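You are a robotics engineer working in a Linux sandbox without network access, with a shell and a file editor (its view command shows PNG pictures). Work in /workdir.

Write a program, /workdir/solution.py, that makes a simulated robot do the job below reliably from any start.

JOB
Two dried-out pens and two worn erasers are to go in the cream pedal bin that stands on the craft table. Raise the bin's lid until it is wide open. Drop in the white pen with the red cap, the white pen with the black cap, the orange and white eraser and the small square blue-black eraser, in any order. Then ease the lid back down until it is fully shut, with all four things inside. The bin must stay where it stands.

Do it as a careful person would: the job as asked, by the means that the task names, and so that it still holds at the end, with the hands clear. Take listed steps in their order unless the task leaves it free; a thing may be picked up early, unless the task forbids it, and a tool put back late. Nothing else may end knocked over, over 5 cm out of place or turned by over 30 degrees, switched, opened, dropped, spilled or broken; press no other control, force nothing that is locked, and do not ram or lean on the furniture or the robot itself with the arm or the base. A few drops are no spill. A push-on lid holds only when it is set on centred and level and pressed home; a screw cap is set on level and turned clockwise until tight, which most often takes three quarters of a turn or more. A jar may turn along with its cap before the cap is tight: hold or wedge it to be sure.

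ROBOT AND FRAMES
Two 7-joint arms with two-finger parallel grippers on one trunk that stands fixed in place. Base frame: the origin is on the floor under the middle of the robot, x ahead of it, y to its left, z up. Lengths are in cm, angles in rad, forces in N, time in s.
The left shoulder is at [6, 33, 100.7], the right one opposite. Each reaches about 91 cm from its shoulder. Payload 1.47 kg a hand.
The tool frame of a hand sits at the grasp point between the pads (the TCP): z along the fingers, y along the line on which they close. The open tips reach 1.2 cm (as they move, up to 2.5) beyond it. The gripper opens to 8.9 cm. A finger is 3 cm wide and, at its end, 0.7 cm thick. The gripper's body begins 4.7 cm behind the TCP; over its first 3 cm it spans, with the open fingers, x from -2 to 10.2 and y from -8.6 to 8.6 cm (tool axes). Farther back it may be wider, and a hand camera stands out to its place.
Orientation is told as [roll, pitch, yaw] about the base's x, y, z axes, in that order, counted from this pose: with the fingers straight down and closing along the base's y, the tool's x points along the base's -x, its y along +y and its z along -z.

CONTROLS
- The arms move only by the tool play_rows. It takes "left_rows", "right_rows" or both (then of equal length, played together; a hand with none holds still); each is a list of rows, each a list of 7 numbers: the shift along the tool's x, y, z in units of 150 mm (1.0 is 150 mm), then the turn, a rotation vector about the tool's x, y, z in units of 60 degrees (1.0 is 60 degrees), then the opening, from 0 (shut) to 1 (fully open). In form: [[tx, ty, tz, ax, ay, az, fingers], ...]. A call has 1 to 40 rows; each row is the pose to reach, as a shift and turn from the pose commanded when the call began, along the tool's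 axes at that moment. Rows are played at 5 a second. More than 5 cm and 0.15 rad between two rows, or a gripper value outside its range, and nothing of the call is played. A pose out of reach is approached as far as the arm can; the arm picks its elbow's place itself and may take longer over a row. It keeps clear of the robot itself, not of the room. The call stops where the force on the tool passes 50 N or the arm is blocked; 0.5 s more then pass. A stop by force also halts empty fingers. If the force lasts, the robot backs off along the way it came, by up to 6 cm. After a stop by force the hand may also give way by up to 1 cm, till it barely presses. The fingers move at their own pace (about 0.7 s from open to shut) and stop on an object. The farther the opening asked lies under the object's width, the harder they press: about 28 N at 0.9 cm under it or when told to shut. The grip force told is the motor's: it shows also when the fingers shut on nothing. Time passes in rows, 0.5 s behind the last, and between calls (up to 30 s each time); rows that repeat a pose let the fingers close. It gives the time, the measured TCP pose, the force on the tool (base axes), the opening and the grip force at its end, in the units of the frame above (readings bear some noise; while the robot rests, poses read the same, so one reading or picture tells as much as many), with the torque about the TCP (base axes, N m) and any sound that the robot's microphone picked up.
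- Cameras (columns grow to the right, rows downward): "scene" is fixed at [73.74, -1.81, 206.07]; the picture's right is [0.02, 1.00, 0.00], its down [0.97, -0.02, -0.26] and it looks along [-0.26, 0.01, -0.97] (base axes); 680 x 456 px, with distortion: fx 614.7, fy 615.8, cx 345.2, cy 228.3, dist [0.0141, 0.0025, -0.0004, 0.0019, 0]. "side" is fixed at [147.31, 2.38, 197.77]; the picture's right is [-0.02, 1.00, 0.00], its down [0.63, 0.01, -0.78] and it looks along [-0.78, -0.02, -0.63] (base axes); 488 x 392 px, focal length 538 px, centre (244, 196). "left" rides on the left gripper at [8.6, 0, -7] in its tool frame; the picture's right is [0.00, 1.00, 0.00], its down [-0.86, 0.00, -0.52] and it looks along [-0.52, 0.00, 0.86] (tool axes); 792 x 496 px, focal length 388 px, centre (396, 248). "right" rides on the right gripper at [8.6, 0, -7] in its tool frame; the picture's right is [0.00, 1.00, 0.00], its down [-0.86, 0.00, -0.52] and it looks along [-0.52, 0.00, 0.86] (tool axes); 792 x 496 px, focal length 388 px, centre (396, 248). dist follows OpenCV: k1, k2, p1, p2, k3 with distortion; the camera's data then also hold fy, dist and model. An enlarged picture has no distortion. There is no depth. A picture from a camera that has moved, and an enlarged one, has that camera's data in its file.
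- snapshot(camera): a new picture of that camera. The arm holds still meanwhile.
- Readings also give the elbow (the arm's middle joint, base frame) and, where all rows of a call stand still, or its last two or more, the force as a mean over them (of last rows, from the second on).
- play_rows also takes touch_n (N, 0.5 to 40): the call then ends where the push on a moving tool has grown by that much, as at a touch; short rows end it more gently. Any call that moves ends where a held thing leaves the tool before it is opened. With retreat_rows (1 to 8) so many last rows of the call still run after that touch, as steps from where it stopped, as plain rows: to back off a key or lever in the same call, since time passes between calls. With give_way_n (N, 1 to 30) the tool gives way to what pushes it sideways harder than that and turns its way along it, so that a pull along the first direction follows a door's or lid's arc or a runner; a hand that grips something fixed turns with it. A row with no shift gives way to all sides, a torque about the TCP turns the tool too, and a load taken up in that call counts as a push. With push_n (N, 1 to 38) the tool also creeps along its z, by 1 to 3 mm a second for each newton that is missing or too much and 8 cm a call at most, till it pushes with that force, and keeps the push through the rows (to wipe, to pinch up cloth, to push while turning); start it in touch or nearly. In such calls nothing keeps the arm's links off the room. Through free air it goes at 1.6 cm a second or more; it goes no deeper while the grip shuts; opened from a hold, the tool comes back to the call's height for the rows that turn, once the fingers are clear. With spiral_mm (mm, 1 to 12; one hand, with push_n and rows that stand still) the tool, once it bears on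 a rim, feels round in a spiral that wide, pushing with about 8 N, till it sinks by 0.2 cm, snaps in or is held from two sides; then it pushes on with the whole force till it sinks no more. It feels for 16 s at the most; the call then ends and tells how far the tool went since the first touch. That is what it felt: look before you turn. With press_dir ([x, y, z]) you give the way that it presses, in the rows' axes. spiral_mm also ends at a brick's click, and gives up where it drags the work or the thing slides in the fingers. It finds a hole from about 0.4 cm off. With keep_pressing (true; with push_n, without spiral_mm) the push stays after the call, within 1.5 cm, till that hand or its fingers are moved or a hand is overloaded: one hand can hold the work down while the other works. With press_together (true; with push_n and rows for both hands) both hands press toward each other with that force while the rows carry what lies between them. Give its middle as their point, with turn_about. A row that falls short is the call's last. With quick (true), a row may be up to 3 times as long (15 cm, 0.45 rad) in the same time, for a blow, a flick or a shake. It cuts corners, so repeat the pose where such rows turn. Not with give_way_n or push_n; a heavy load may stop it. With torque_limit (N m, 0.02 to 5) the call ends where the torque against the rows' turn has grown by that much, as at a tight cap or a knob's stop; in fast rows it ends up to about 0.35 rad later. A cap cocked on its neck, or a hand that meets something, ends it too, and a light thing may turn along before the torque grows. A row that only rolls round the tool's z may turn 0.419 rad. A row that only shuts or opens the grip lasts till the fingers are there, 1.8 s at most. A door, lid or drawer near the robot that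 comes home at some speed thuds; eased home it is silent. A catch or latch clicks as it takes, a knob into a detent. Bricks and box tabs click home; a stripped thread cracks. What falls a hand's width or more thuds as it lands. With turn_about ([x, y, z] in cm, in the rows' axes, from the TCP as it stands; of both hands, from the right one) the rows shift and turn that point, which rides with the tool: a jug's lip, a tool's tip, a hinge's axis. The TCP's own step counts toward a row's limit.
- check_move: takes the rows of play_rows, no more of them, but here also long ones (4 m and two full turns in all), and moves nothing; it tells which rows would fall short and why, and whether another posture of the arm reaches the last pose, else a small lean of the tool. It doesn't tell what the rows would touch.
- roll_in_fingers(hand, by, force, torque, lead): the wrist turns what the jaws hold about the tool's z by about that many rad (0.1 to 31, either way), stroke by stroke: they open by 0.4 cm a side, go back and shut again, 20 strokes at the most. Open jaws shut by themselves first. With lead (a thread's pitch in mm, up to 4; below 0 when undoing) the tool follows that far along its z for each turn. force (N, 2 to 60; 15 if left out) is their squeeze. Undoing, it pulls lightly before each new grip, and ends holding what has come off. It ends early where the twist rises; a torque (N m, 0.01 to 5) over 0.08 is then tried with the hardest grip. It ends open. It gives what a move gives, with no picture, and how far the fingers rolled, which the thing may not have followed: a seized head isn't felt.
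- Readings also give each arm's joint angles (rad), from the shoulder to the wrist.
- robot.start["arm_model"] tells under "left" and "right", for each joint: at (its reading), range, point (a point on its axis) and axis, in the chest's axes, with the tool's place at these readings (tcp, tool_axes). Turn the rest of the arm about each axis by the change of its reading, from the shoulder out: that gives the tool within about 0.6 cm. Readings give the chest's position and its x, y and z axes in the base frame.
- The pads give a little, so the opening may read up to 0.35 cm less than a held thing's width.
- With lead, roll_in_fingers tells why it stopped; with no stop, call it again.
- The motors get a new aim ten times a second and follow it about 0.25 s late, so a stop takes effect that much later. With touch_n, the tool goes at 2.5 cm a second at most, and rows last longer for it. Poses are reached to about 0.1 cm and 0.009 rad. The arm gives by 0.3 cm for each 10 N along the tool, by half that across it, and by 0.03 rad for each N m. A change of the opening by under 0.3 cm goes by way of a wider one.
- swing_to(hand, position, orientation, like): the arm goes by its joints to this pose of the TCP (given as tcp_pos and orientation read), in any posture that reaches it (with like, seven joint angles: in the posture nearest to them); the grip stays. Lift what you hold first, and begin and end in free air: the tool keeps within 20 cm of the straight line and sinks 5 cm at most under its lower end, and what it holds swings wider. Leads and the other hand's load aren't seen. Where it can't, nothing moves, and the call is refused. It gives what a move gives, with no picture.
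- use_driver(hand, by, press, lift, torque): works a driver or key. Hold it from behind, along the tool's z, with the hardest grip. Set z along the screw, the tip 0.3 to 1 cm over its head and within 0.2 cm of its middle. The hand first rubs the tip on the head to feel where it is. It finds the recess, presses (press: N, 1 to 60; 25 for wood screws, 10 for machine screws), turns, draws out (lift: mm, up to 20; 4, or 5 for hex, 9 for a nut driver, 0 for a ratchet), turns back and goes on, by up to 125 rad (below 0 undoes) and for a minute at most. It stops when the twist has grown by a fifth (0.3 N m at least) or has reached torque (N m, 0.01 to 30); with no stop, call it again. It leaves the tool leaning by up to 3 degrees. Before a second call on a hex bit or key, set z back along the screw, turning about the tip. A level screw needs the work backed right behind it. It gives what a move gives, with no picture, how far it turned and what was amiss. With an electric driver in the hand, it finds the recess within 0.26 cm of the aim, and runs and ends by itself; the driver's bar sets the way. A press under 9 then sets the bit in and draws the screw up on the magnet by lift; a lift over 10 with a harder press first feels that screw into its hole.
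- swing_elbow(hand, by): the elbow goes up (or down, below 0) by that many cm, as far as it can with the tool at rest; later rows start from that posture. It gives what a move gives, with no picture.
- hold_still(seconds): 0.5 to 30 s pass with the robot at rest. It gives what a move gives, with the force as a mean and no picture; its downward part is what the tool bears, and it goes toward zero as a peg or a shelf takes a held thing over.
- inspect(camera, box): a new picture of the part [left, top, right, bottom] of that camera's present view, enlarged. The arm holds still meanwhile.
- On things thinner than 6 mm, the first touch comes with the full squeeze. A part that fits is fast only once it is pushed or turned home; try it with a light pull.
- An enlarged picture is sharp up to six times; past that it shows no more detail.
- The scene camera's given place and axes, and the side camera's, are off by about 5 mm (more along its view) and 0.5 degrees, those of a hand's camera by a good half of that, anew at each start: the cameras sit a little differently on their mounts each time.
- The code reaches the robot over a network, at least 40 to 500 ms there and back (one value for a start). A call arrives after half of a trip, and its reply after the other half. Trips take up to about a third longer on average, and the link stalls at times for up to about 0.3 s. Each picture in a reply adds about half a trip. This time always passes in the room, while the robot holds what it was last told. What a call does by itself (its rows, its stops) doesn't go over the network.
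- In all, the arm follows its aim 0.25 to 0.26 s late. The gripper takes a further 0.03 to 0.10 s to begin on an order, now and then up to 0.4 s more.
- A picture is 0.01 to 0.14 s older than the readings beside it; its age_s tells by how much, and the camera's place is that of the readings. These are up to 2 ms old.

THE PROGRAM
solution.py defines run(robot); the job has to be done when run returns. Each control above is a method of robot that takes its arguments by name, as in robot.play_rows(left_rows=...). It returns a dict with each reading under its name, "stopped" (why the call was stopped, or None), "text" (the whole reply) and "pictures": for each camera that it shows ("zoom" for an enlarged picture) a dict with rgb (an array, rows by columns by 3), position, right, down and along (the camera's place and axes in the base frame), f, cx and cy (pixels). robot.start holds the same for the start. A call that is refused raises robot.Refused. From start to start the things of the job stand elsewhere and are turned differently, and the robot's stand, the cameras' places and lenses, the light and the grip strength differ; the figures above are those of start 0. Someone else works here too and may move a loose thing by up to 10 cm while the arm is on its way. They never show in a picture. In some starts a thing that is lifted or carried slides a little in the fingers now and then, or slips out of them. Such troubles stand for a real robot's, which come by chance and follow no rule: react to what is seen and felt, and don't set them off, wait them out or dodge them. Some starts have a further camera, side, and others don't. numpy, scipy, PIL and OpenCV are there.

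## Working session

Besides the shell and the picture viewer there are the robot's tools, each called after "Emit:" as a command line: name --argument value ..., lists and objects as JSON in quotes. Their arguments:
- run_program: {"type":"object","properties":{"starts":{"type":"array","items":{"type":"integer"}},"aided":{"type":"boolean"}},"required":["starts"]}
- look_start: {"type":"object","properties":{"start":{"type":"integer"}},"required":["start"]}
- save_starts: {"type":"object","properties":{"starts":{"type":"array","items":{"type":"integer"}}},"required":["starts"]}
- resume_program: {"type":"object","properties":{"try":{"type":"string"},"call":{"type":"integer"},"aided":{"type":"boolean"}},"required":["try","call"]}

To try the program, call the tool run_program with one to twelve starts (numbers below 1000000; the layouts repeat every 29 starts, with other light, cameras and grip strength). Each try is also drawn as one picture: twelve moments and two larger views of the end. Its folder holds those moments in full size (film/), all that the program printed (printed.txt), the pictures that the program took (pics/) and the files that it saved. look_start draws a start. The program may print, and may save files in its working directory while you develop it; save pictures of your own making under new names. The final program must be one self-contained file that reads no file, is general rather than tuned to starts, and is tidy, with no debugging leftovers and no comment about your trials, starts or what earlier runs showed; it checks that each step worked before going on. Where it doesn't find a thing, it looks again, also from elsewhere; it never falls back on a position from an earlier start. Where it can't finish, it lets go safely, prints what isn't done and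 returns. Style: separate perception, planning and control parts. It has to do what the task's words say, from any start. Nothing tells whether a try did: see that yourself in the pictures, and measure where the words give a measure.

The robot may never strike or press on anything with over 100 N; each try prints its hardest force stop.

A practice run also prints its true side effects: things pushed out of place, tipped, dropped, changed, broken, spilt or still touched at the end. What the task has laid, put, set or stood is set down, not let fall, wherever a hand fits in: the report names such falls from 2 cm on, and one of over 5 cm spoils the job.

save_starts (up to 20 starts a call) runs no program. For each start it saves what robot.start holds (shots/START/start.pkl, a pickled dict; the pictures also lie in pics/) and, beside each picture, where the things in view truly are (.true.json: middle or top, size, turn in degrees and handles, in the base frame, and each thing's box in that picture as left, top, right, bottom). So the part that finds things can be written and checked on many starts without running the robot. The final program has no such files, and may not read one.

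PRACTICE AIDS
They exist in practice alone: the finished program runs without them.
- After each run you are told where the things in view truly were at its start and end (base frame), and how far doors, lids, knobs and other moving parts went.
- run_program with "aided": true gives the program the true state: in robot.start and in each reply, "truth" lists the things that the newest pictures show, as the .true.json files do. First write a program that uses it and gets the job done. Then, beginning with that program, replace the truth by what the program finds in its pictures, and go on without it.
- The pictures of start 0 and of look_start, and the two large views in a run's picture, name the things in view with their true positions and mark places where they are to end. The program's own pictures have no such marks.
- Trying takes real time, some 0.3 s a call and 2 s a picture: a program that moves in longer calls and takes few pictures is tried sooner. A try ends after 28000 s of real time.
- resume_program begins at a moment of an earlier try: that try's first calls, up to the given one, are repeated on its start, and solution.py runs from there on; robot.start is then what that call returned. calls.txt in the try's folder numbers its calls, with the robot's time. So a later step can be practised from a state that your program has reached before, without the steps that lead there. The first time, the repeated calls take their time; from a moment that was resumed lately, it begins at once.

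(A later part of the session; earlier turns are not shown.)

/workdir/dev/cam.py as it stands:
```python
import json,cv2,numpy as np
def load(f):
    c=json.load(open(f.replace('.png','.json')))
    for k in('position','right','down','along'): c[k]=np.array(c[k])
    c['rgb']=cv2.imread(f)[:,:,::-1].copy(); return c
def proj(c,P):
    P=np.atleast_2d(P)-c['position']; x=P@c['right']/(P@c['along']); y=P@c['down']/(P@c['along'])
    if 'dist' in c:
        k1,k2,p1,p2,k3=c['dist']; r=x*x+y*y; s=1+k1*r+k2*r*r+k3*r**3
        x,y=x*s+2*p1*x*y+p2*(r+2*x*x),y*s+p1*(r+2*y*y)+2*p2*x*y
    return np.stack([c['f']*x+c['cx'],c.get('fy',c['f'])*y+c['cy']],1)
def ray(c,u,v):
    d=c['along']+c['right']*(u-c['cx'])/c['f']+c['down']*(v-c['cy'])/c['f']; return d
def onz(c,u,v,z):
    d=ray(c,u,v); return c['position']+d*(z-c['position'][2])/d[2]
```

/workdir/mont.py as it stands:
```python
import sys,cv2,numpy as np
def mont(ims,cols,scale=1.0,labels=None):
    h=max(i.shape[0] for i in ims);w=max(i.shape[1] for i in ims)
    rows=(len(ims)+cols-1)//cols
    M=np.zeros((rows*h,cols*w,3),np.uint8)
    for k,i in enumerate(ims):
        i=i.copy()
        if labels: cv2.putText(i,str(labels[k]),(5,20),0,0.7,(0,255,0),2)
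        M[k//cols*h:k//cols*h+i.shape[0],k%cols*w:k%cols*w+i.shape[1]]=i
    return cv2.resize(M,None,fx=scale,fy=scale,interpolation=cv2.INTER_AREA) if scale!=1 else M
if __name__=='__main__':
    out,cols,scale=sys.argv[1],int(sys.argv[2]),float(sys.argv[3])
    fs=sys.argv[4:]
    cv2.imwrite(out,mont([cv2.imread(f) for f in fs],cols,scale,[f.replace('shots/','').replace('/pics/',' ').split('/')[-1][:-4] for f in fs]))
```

View /workdir/runs/006_start27/film.png

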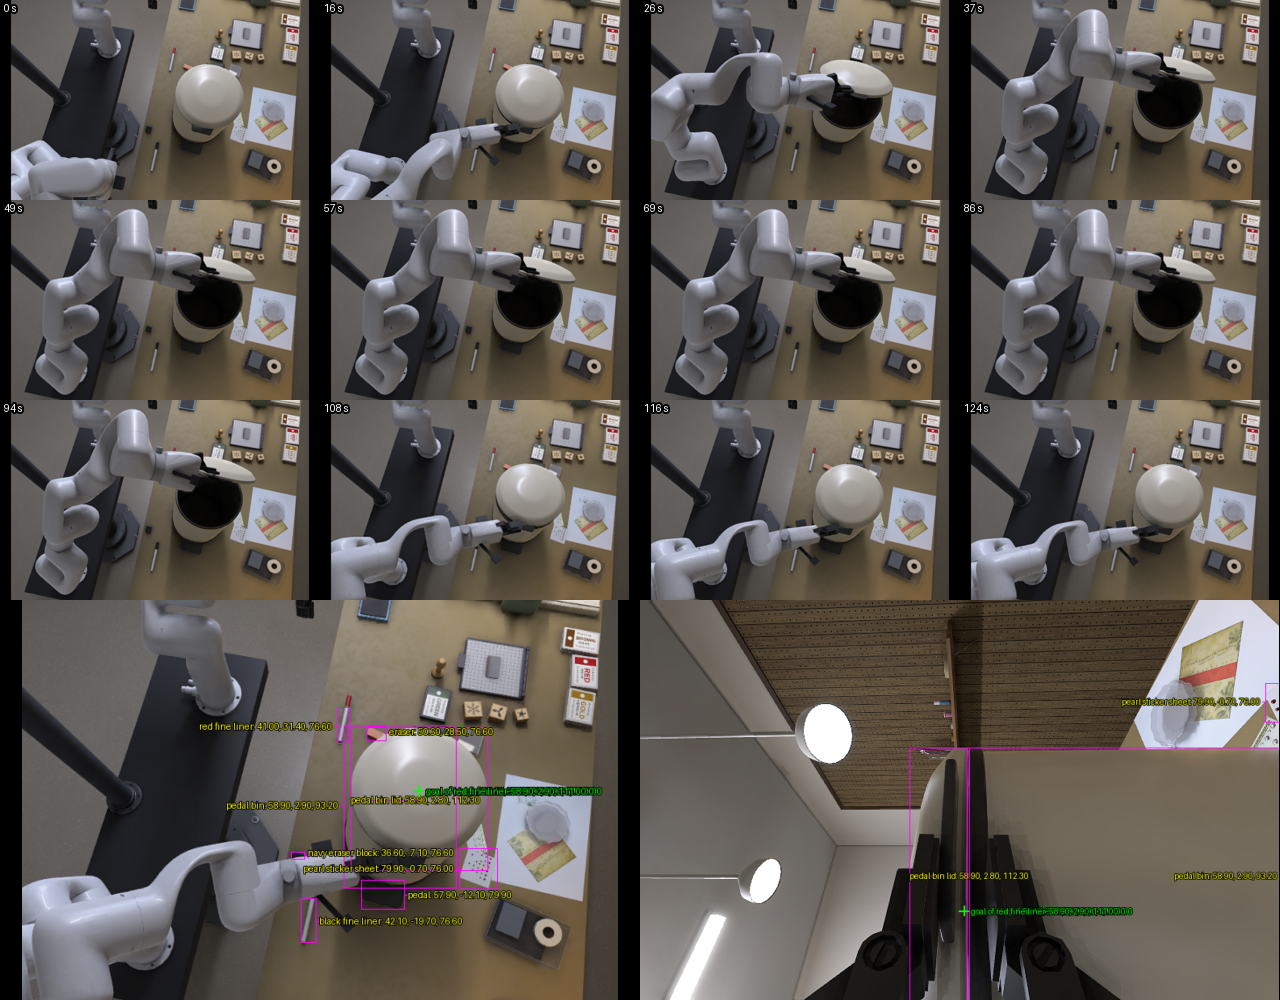

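```bash
cd /workdir; mkdir -p src; cat > src/a_head.py <<'E'
"""Raise a pedal bin's lid, drop two pens and two erasers in, and ease the lid shut.

The file has four parts: what is known of the scene, perception, planning and control.
Lengths are in cm and angles in rad, in the robot's base frame unless said otherwise.
"""
from dataclasses import dataclass, replace
from itertools import product

import cv2
import numpy as np
from scipy.optimize import least_squares
from scipy.spatial.transform import Rotation

# ======================================================================================
# The scene: geometry helpers, the hands, the bin and the things that go into it
# ======================================================================================

UP = np.array([0.0, 0.0, 1.0])
HANDS = ("left", "right")
FINGERS_DOWN = np.diag([-1.0, 1.0, -1.0])
FULL_OPENING = 8.87
FINGER_HALF_WIDTH = 1.5
FINGER_THICKNESS = 0.7
HAND_CAMERA_PLACE = np.array([8.6, 0.0, -7.0])
HAND_CAMERA_ALONG = np.array([-0.518, 0.0, 0.855])

TABLE_Z = 76.0
BIN_RADIUS = 12.5
RIM_Z = TABLE_Z + 34.9
LID_HEIGHT = 4.3
LID_OPEN = np.radians(94.0)
TAB_END = 14.7            # from the bin's axis
TAB_HALF_WIDTH = 4.0
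TAB_THICKNESS = 0.6
TAB_RISE = 0.2            # of the tab's middle over the hinge
PEDAL_END = 17.5
PEDAL_HALF_WIDTH = 5.0
PEDAL_Z = TABLE_Z + 4.4


class Trouble(Exception):
    """A step could not be done."""


def unit(v):
    v = np.asarray(v, float)
    return v / np.linalg.norm(v, axis=-1, keepdims=True)


def turn(vector):
    """Rotation matrix (or a stack of them) of a rotation vector."""
    return Rotation.from_rotvec(vector).as_matrix()


def turn_vector(matrix):
    return Rotation.from_matrix(matrix).as_rotvec()


def heading(angle):
    """Level unit vector(s) at this angle from the base's x."""
    angle = np.asarray(angle, float)
    return np.stack([np.cos(angle), np.sin(angle), np.zeros_like(angle)], -1)


def tool_axes(z, x):
    """Tool orientation with its z along `z` and its x as near to `x` as can be."""
    z = unit(z)
    x = unit(x - z * np.dot(x, z))
    return np.column_stack([x, np.cross(z, x), z])


def tip_reach(opening):
    """How far the finger tips stand beyond the TCP; they swing on 5.5 cm links."""
    return np.sqrt(5.5 ** 2 - (opening / 2 - 0.89) ** 2) - 3.0


@dataclass(frozen=True)
class Bin:
    """Where the bin stands, which way its tab points and how far its lid is raised."""
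    x: float
    y: float
    yaw: float
    lid: float = 0.0

    @property
    def foot(self):
        return np.array([self.x, self.y, TABLE_Z])

    @property
    def axes(self):
        """Columns: toward the tab, along the hinge, up."""
        return turn(UP * self.yaw)

    @property
    def hinge(self):
        return np.array([self.x, self.y, RIM_Z]) - BIN_RADIUS * heading(self.yaw)

    def lid_axes(self, angle=None):
        """Columns: from the hinge to the tab, along the hinge, out of the lid's top."""
        angle = self.lid if angle is None else angle
        return self.axes @ turn([0.0, -angle, 0.0])
E
cat > src/c_kin.py <<'E'


# ======================================================================================
# Planning: arm kinematics, clearances, free paths, and plans for the lid and the things
# ======================================================================================

class Arm:
    """Kinematics of one arm and a hull of spheres round it, for many postures at once."""

    def __init__(self, start, hand):
        model = start["arm_model"][hand]
        chest, chest_axes = np.array(start["chest position"]), np.array(start["chest axes"]).T
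        self.hand = hand
        self.rest = np.array(model["at"])
        self.low, self.high = np.array(model["range"]).T
        self.points = np.array(model["point"]) @ chest_axes.T + chest
        self.axes = unit(model["axis"]) @ chest_axes.T
        self.tcp = chest_axes @ np.array(model["tcp"]) + chest
        self.tool = Rotation.from_matrix(chest_axes @ np.array(model["tool_axes"]).T).as_matrix()
        self.cross = np.array([np.cross(np.eye(3), axis) for axis in self.axes])
        self.link, self.centres, self.radii = self._link_spheres()

    def _link_spheres(self):
        """For each sphere: the joint that carries it, its centre at rest and its radius."""
        shoulder, _, upper, elbow, wrist, _, flange = self.points
        shoulder_side, elbow_side, wrist_side = self.axes[[1, 3, 5]]
        fore = self.axes[4] * np.sign(self.axes[4] @ (wrist - elbow))
        along, z = unit(upper - shoulder), self.tool[:, 2]
        spheres = [(0, shoulder - h * UP, 6.6) for h in (7, 14, 21)]
        spheres += [(0, shoulder, 7.0),
                    (1, shoulder + 7 * shoulder_side, 6.2),
                    (1, shoulder + 7 * shoulder_side + 7 * along, 6.2),
                    (1, shoulder + 5 * shoulder_side + 13 * along, 6.2),
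                    (1, shoulder + 15 * along, 5.8),
                    (2, shoulder + 22 * along, 5.8),
                    (2, elbow, 6.3),
                    (3, elbow + 6.5 * elbow_side, 5.8),
                    (3, wrist - 29.5 * fore + 6.5 * elbow_side + (elbow - wrist + 34.25 * fore) / 2, 5.8),
                    (3, wrist - 25 * fore + 5 * elbow_side, 5.8),
                    (3, wrist - 23 * fore, 5.2),
                    (3, wrist - 17 * fore, 5.0),
                    (4, wrist - 12 * fore - 1.5 * wrist_side, 5.4),
                    (4, wrist - 6 * fore - 5.5 * wrist_side, 5.0),
                    (4, wrist - 5.5 * wrist_side, 5.0),
                    (5, wrist, 5.4),
                    (5, flange - 11.5 * z, 5.0),
                    (5, flange - 7 * z, 4.7),
                    (5, flange - 3 * z, 4.6)]
        link, centres, radii = zip(*spheres)
        return np.array(link), np.array(centres), np.array(radii)

    def _chain(self, q):
        """Rotation and shift of every link from its place at rest: (7, N, 3, 3), (7, N, 3)."""
        change = np.atleast_2d(q) - self.rest
        rotation, shift = np.eye(3), np.zeros(3)
        rotations, shifts = [], []
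        for point, cross, angle in zip(self.points, self.cross, change.T[:, :, None, None]):
            on_axis = rotation @ point + shift
            rotation = rotation @ (np.eye(3) + np.sin(angle) * cross + (1 - np.cos(angle)) * (cross @ cross))
            shift = on_axis - rotation @ point
            rotations.append(rotation)
            shifts.append(shift)
        return np.array(rotations), np.array(shifts)

    def pose(self, q):
        """TCP positions (N, 3) and tool axes (N, 3, 3)."""
        rotations, shifts = self._chain(q)
        return rotations[6] @ self.tcp + shifts[6], rotations[6] @ self.tool

    def jacobian(self, q):
        """The pose, and its Jacobian (N, 6, 7) in m and rad."""
        rotations, shifts = self._chain(q)
        tcp = rotations[6] @ self.tcp + shifts[6]
        points = (rotations @ self.points[:, None, :, None])[..., 0] + shifts
        axes = (rotations @ self.axes[:, None, :, None])[..., 0]
        columns = np.concatenate([np.cross(axes, tcp - points) / 100, axes], -1)
        return tcp, rotations[6] @ self.tool, columns.transpose(1, 2, 0)

    def solve(self, q, position, axes, steps=40, margin=None):
        """Least joint motion from the postures q to the poses; with `margin`, within the ranges."""
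        q = np.array(np.atleast_2d(q), float)
        for step in range(steps + 1):
            tcp, tool, jacobian = self.jacobian(q)
            error = np.hstack([(position - tcp) / 100, turn_vector(axes @ tool.transpose(0, 2, 1))])
            reached = np.abs(error).max(1) < 5e-4
            if step == steps or reached.all():
                return q, reached
            across = jacobian.transpose(0, 2, 1)
            change = (across @ np.linalg.solve(jacobian @ across + 1e-4 * np.eye(6), error[..., None]))[..., 0]
            q += change / np.maximum(1, np.abs(change).max(1, keepdims=True) / 0.4)
            if margin is not None:
                q = np.clip(q, self.low + margin, self.high - margin)

    def range_left(self, q):
        return np.minimum(q - self.low, self.high - q).min(-1)

    def spheres(self, q, opening):
        """Centres (N, S, 3) and radii (S) of the links' spheres, followed by the hand's."""
        rotations, shifts = self._chain(q)
        hand = hand_spheres(opening)
        link = np.r_[self.link, np.full(len(hand), 6)]
        rest = np.vstack([self.centres, self.tcp + hand[:, :3] @ self.tool.T])
        centres = np.empty((rotations.shape[1], len(link), 3))
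        for joint in range(7):
            on = link == joint
            centres[:, on] = rest[on] @ rotations[joint].transpose(0, 2, 1) + shifts[joint][:, None]
        return centres, np.r_[self.radii, hand[:, 3]]


FINGER_SPHERES = 12


def hand_spheres(opening):
    """Rows of x, y, z, radius in the tool's axes; the last FINGER_SPHERES are the fingers."""
    half, tip = opening / 2, tip_reach(opening)
    rows = [(0, 0, -14.0, 4.3), (0, 2.0, -10.5, 4.0), (0, -2.0, -10.5, 4.0), (0, 0, -6.8, 2.6),
            (8.8, 0, -8.0, 3.3), (5.5, 0, -11.5, 2.2)]
    for side in (-1, 1):
        rows += [(0, side * (half * 0.7 + 3.2), tip - 8.6, 2.5), (0, side * (half + 1.5), tip - 5.6, 2.0)]
    for side, x, (back, radius) in product((-1, 1), (-1, 1), ((0.45, 0.55), (1.8, 0.8), (3.3, 1.0))):
        rows.append((x * (FINGER_HALF_WIDTH - 0.7 * radius), side * (half + 0.7 * radius), tip - back, radius))
    return np.array(rows, float)
E
cat src/a_head.py src/c_kin.py > dev/k1.py; cat > dev/ov.py <<'E'
import sys,pickle; sys.path[:0]=['dev','.']
from k1 import *
from cam import proj
from mont import mont
ims=[]
for s,cn in((0,'side'),(4,'scene'),(11,'scene'),(1,'scene'),(17,'side'),(5,'side')):
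    st=pickle.load(open(f'shots/{s}/start.pkl','rb')); c=st['pictures'][cn]; S=680/c['rgb'].shape[1]*1.1
    im=cv2.resize(c['rgb'][:,:,::-1],None,fx=S,fy=S)
    for h in HANDS:
        A=Arm(st,h); C,r=A.spheres(np.array(st[h+'_joint angles']),8.87)
        for p,rr,P in zip(proj(c,C[0]),r,C[0]):
            cv2.circle(im,tuple((p*S).astype(int)),int(S*rr*c['f']/((P-c['position'])@c['along'])),(0,200,0),1)
    ims.append(im)
cv2.imwrite('view/a.png',mont(ims,2))
E
python3 dev/ov.py
```

```text
(no output)
```

View /workdir/view/a.png

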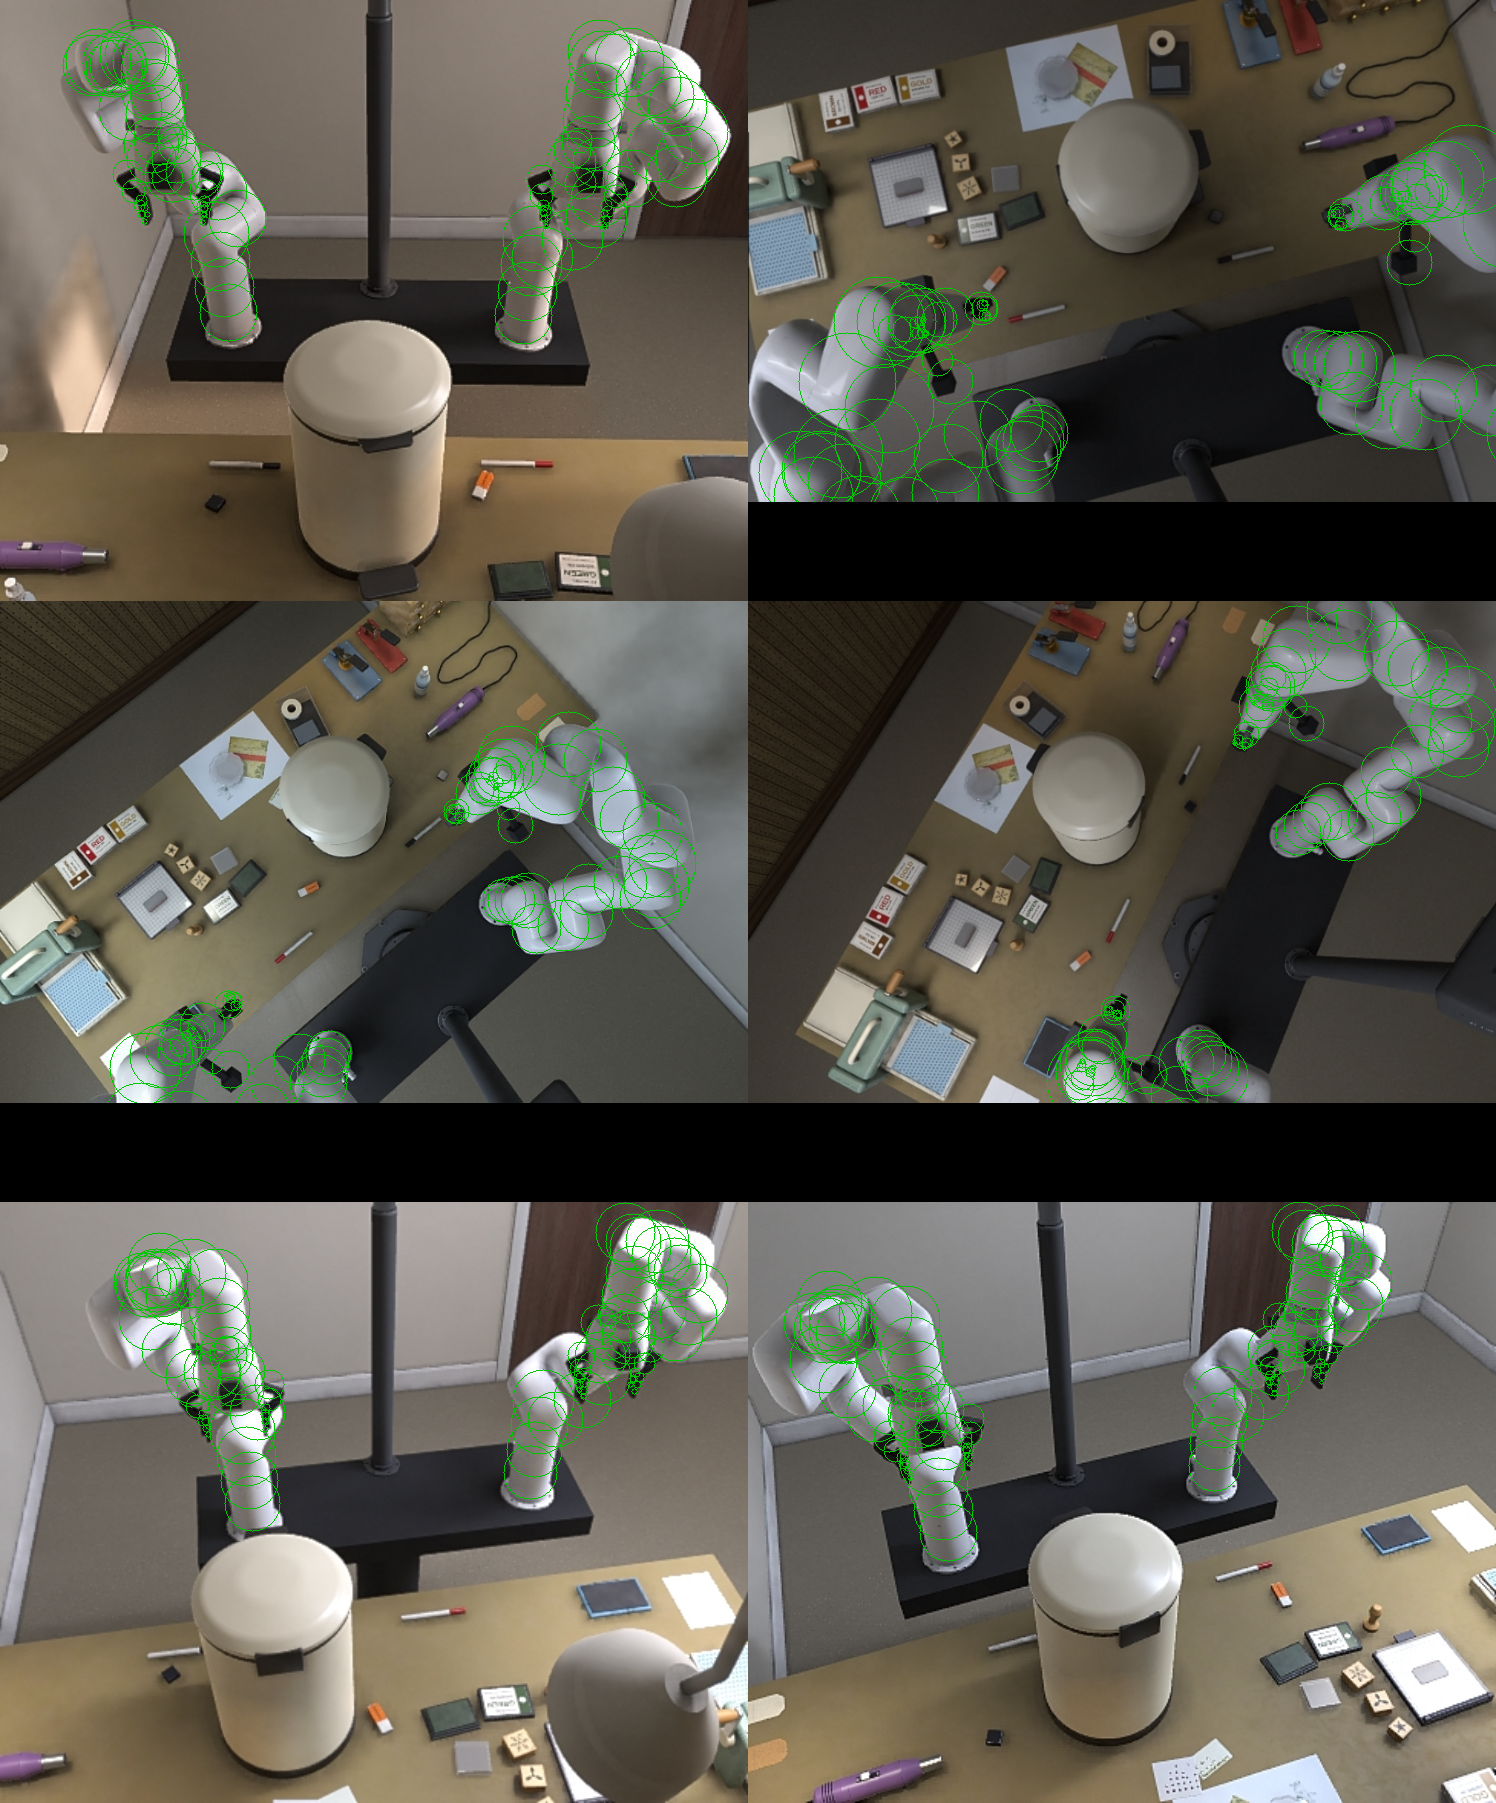

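```bash
cd /workdir; sed -i 's/shoulder_side, elbow_side, wrist_side = self.axes\[\[1, 3, 5\]\]/shoulder_side, elbow_side, wrist_side = -self.axes[[1, 3, 5]]/' src/c_kin.py; cat src/a_head.py src/c_kin.py > dev/k1.py; sed -i "s/((0,'side'),(4,'scene'),(11,'scene'),(1,'scene'),(17,'side'),(5,'side'))/((0,'side'),(4,'scene'),(1,'scene'),(5,'side'))/" dev/ov.py; python3 dev/ov.py; python3 mont.py view/b.png 4 0.8 shots/{1,2,6,8,9,12,19,20,22,26,27,28}/pics/000_side.png
```

```text
(no output)
```

View /workdir/view/a.png

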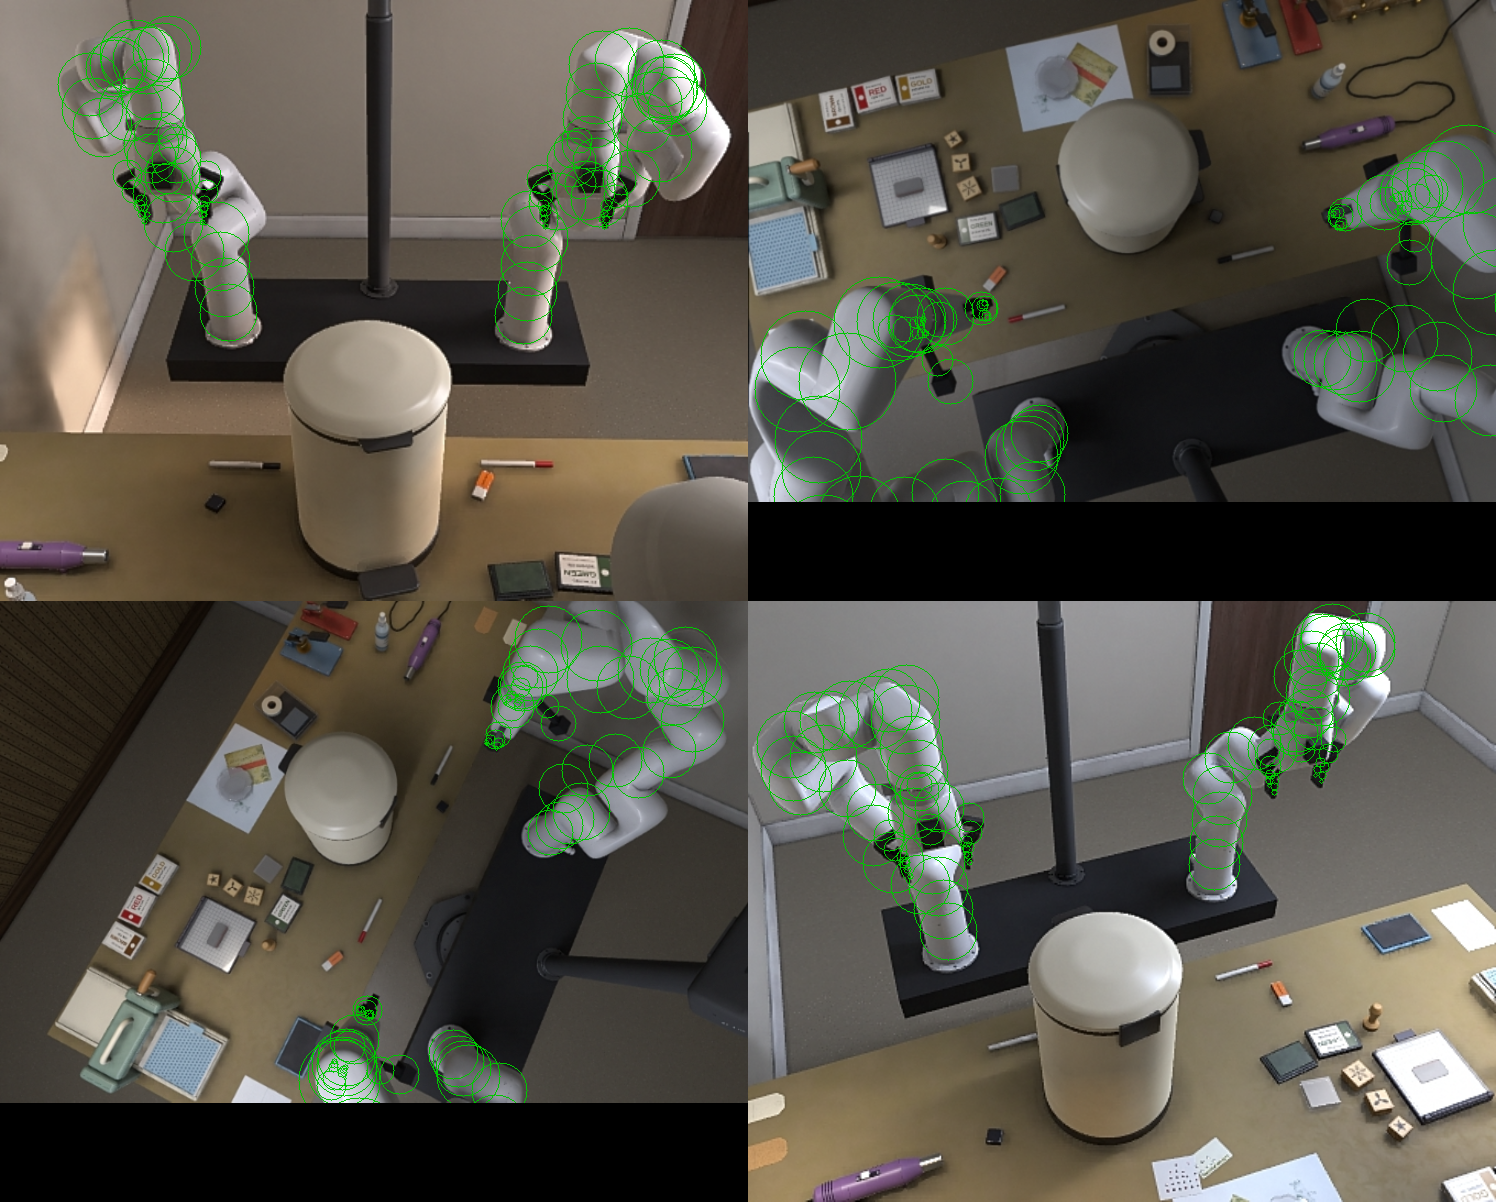

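View /workdir/view/b.png

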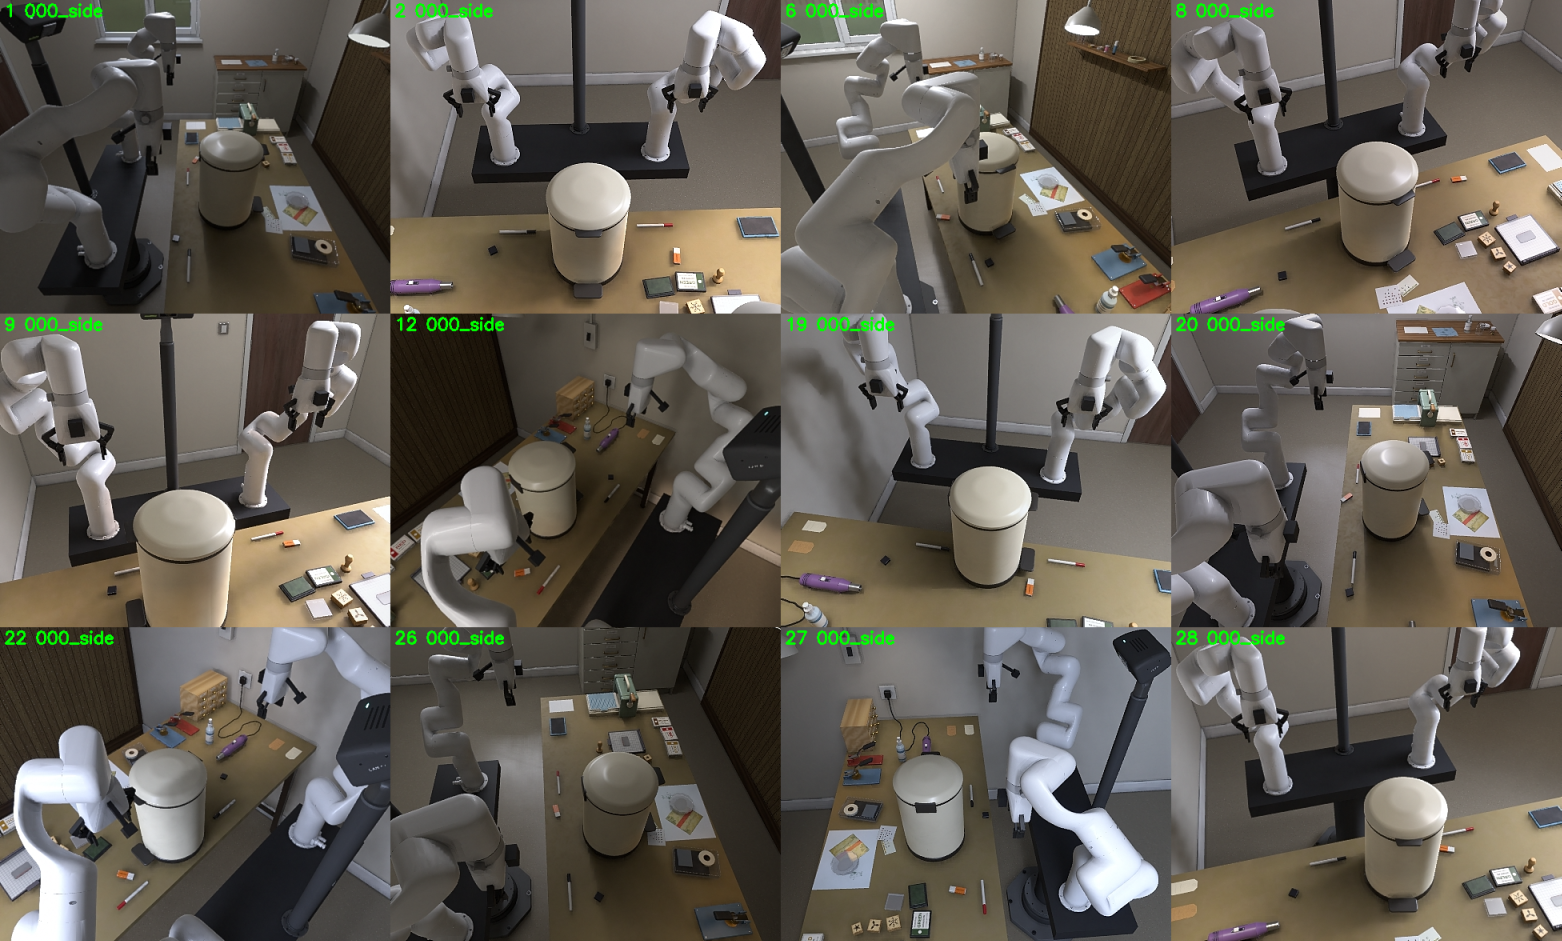

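```bash
cd /workdir; python3 - <<'E'
s=open('src/c_kin.py').read()
s=s.replace("        shoulder_side, elbow_side, wrist_side = -self.axes[[1, 3, 5]]\n","        mirror = 1 if self.hand == \"right\" else -1\n        shoulder_side, elbow_side, wrist_side = mirror * self.axes[1], -mirror * self.axes[3], mirror * self.axes[5]\n")
open('src/c_kin.py','w').write(s)
E
cat src/a_head.py src/c_kin.py > dev/k1.py; sed -i "s/((0,'side'),(4,'scene'),(1,'scene'),(5,'side'))/((0,'side'),(4,'scene'),(22,'side'),(27,'side'))/" dev/ov.py; python3 dev/ov.py; cat > dev/m2.py <<'E'
import sys; sys.path[:0]=['dev','.']
from cam import *
c=load('shots/0/pics/000_right.png')
print('table corner',onz(c,5,141,76),onz(c,400,139,76),'far edge',onz(c,430,449,76),'right edge',onz(c,130,412,76))
c=load('shots/0/pics/000_scene.png'); print('mast foot',onz(c,340,41,74), 'plate',onz(c,146,147,74),onz(c,541,137,74),onz(c,152,33,74),'wall foot',onz(c,75,200,0))
def tri(obs):
    A=np.zeros((3,3));b=np.zeros(3)
    for f,u,v in obs:
        c=load(f); d=ray(c,u,v); d/=np.linalg.norm(d); M=np.eye(3)-np.outer(d,d); A+=M; b+=M@c['position']
    return np.linalg.solve(A,b)
print('head',tri([('shots/27/pics/000_side.png',(1142-781)/.8,(655-628)/.8),('shots/1/pics/000_side.png',25/.8,18/.8),('shots/22/pics/000_side.png',375/.8,(745-628)/.8)]))
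for s,u,v in((1,370,30),(6,1082-781,22),(20,1552-1172,330-314)):
    c=load(f'shots/{s}/pics/000_side.png'); print(s,c['position'],ray(c,u/.8,v/.8))
E
python3 dev/m2.py; python3 - <<'E'
import json,glob,re,ast
T={}
for f in glob.glob('/workdir/runs/*/printed.txt'):
    for m in re.finditer(r"\{'name': '([^']*)', 'centre': (\[[^\]]*\]), 'size': (\[[^\]]*\]).*?'foot_top_z': (\[[^\]]*\])",open(f).read()): T[m[1]]=m.groups()[1:]
for k,v in T.items(): print(k,v)
E
```

```text
table corner [ 39.2619822  -87.57315401  76.        ] [ 38.98648579 -32.35925978  76.        ] far edge [112.49836083 -24.86838549  76.        ] right edge [ 98.78127294 -91.2711075   76.        ]
mast foot [-8.34582023 -1.25029166 74.        ] plate [ 18.17362396 -46.50040808  74.        ] [17.70736857 44.77236841 74.        ] [-11.54303203 -46.86162979  74.        ] wall foot [  6.48771048 -95.2510596    0.        ]
head [-7.28121630e+00  7.49837191e-02  1.54259862e+02]
1 [ 43.98 -90.55 168.22] [ 0.71366023  1.09884187 -0.19761095]
6 [ 18.01 -80.04 167.13] [ 0.77414402  0.90118595 -0.16462056]
20 [ 53.77 -64.24 184.57] [ 0.61581152  1.07584047 -0.37754222]
eraser ('[41.4, 34.3, 76.6]', '[6.2, 2.2, 1.2]', '[76.0, 77.2]')
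pedal bin ('[51.1, -0.4, 93.2]', '[25.0, 25.0, 34.5]', '[76.0, 110.5]')
navy eraser block ('[42.6, -19.9, 76.6]', '[2.8, 2.8, 1.2]', '[76.0, 77.2]')
black fine liner ('[32.1, -24.7, 76.6]', '[1.1, 1.1, 12.7]', '[75.9, 77.3]')
red fine liner ('[31.0, 26.4, 76.6]', '[1.1, 1.1, 12.7]', '[75.8, 77.4]')
black fine liner cap ('[32.2, -19.3, 76.6]', '[1.2, 1.4, 3.4]', '[75.8, 77.4]')
grey sanding block ('[78.1, -17.0, 78.0]', '[7.0, 5.5, 0.9]', '[77.6, 78.5]')
black foam stamping mat ('[80.5, -18.5, 77.0]', '[9.6, 12.8, 1.2]', '[76.4, 77.6]')
stamp cleaner spray ('[66.0, -52.5, 82.2]', '[4.1, 4.1, 12.5]', '[76.0, 88.5]')
gem sticker sheet ('[68.5, 1.2, 76.0]', '[7.2, 4.6, 0.0]', '[76.0, 76.1]')
clear plastic tray ('[82.0, -18.7, 77.5]', '[10.5, 17.0, 3.1]', '[76.0, 79.1]')
gold border sticker ('[70.3, 1.6, 76.1]', '[6.2, 0.5, 0.0]', '[76.1, 76.1]')
```

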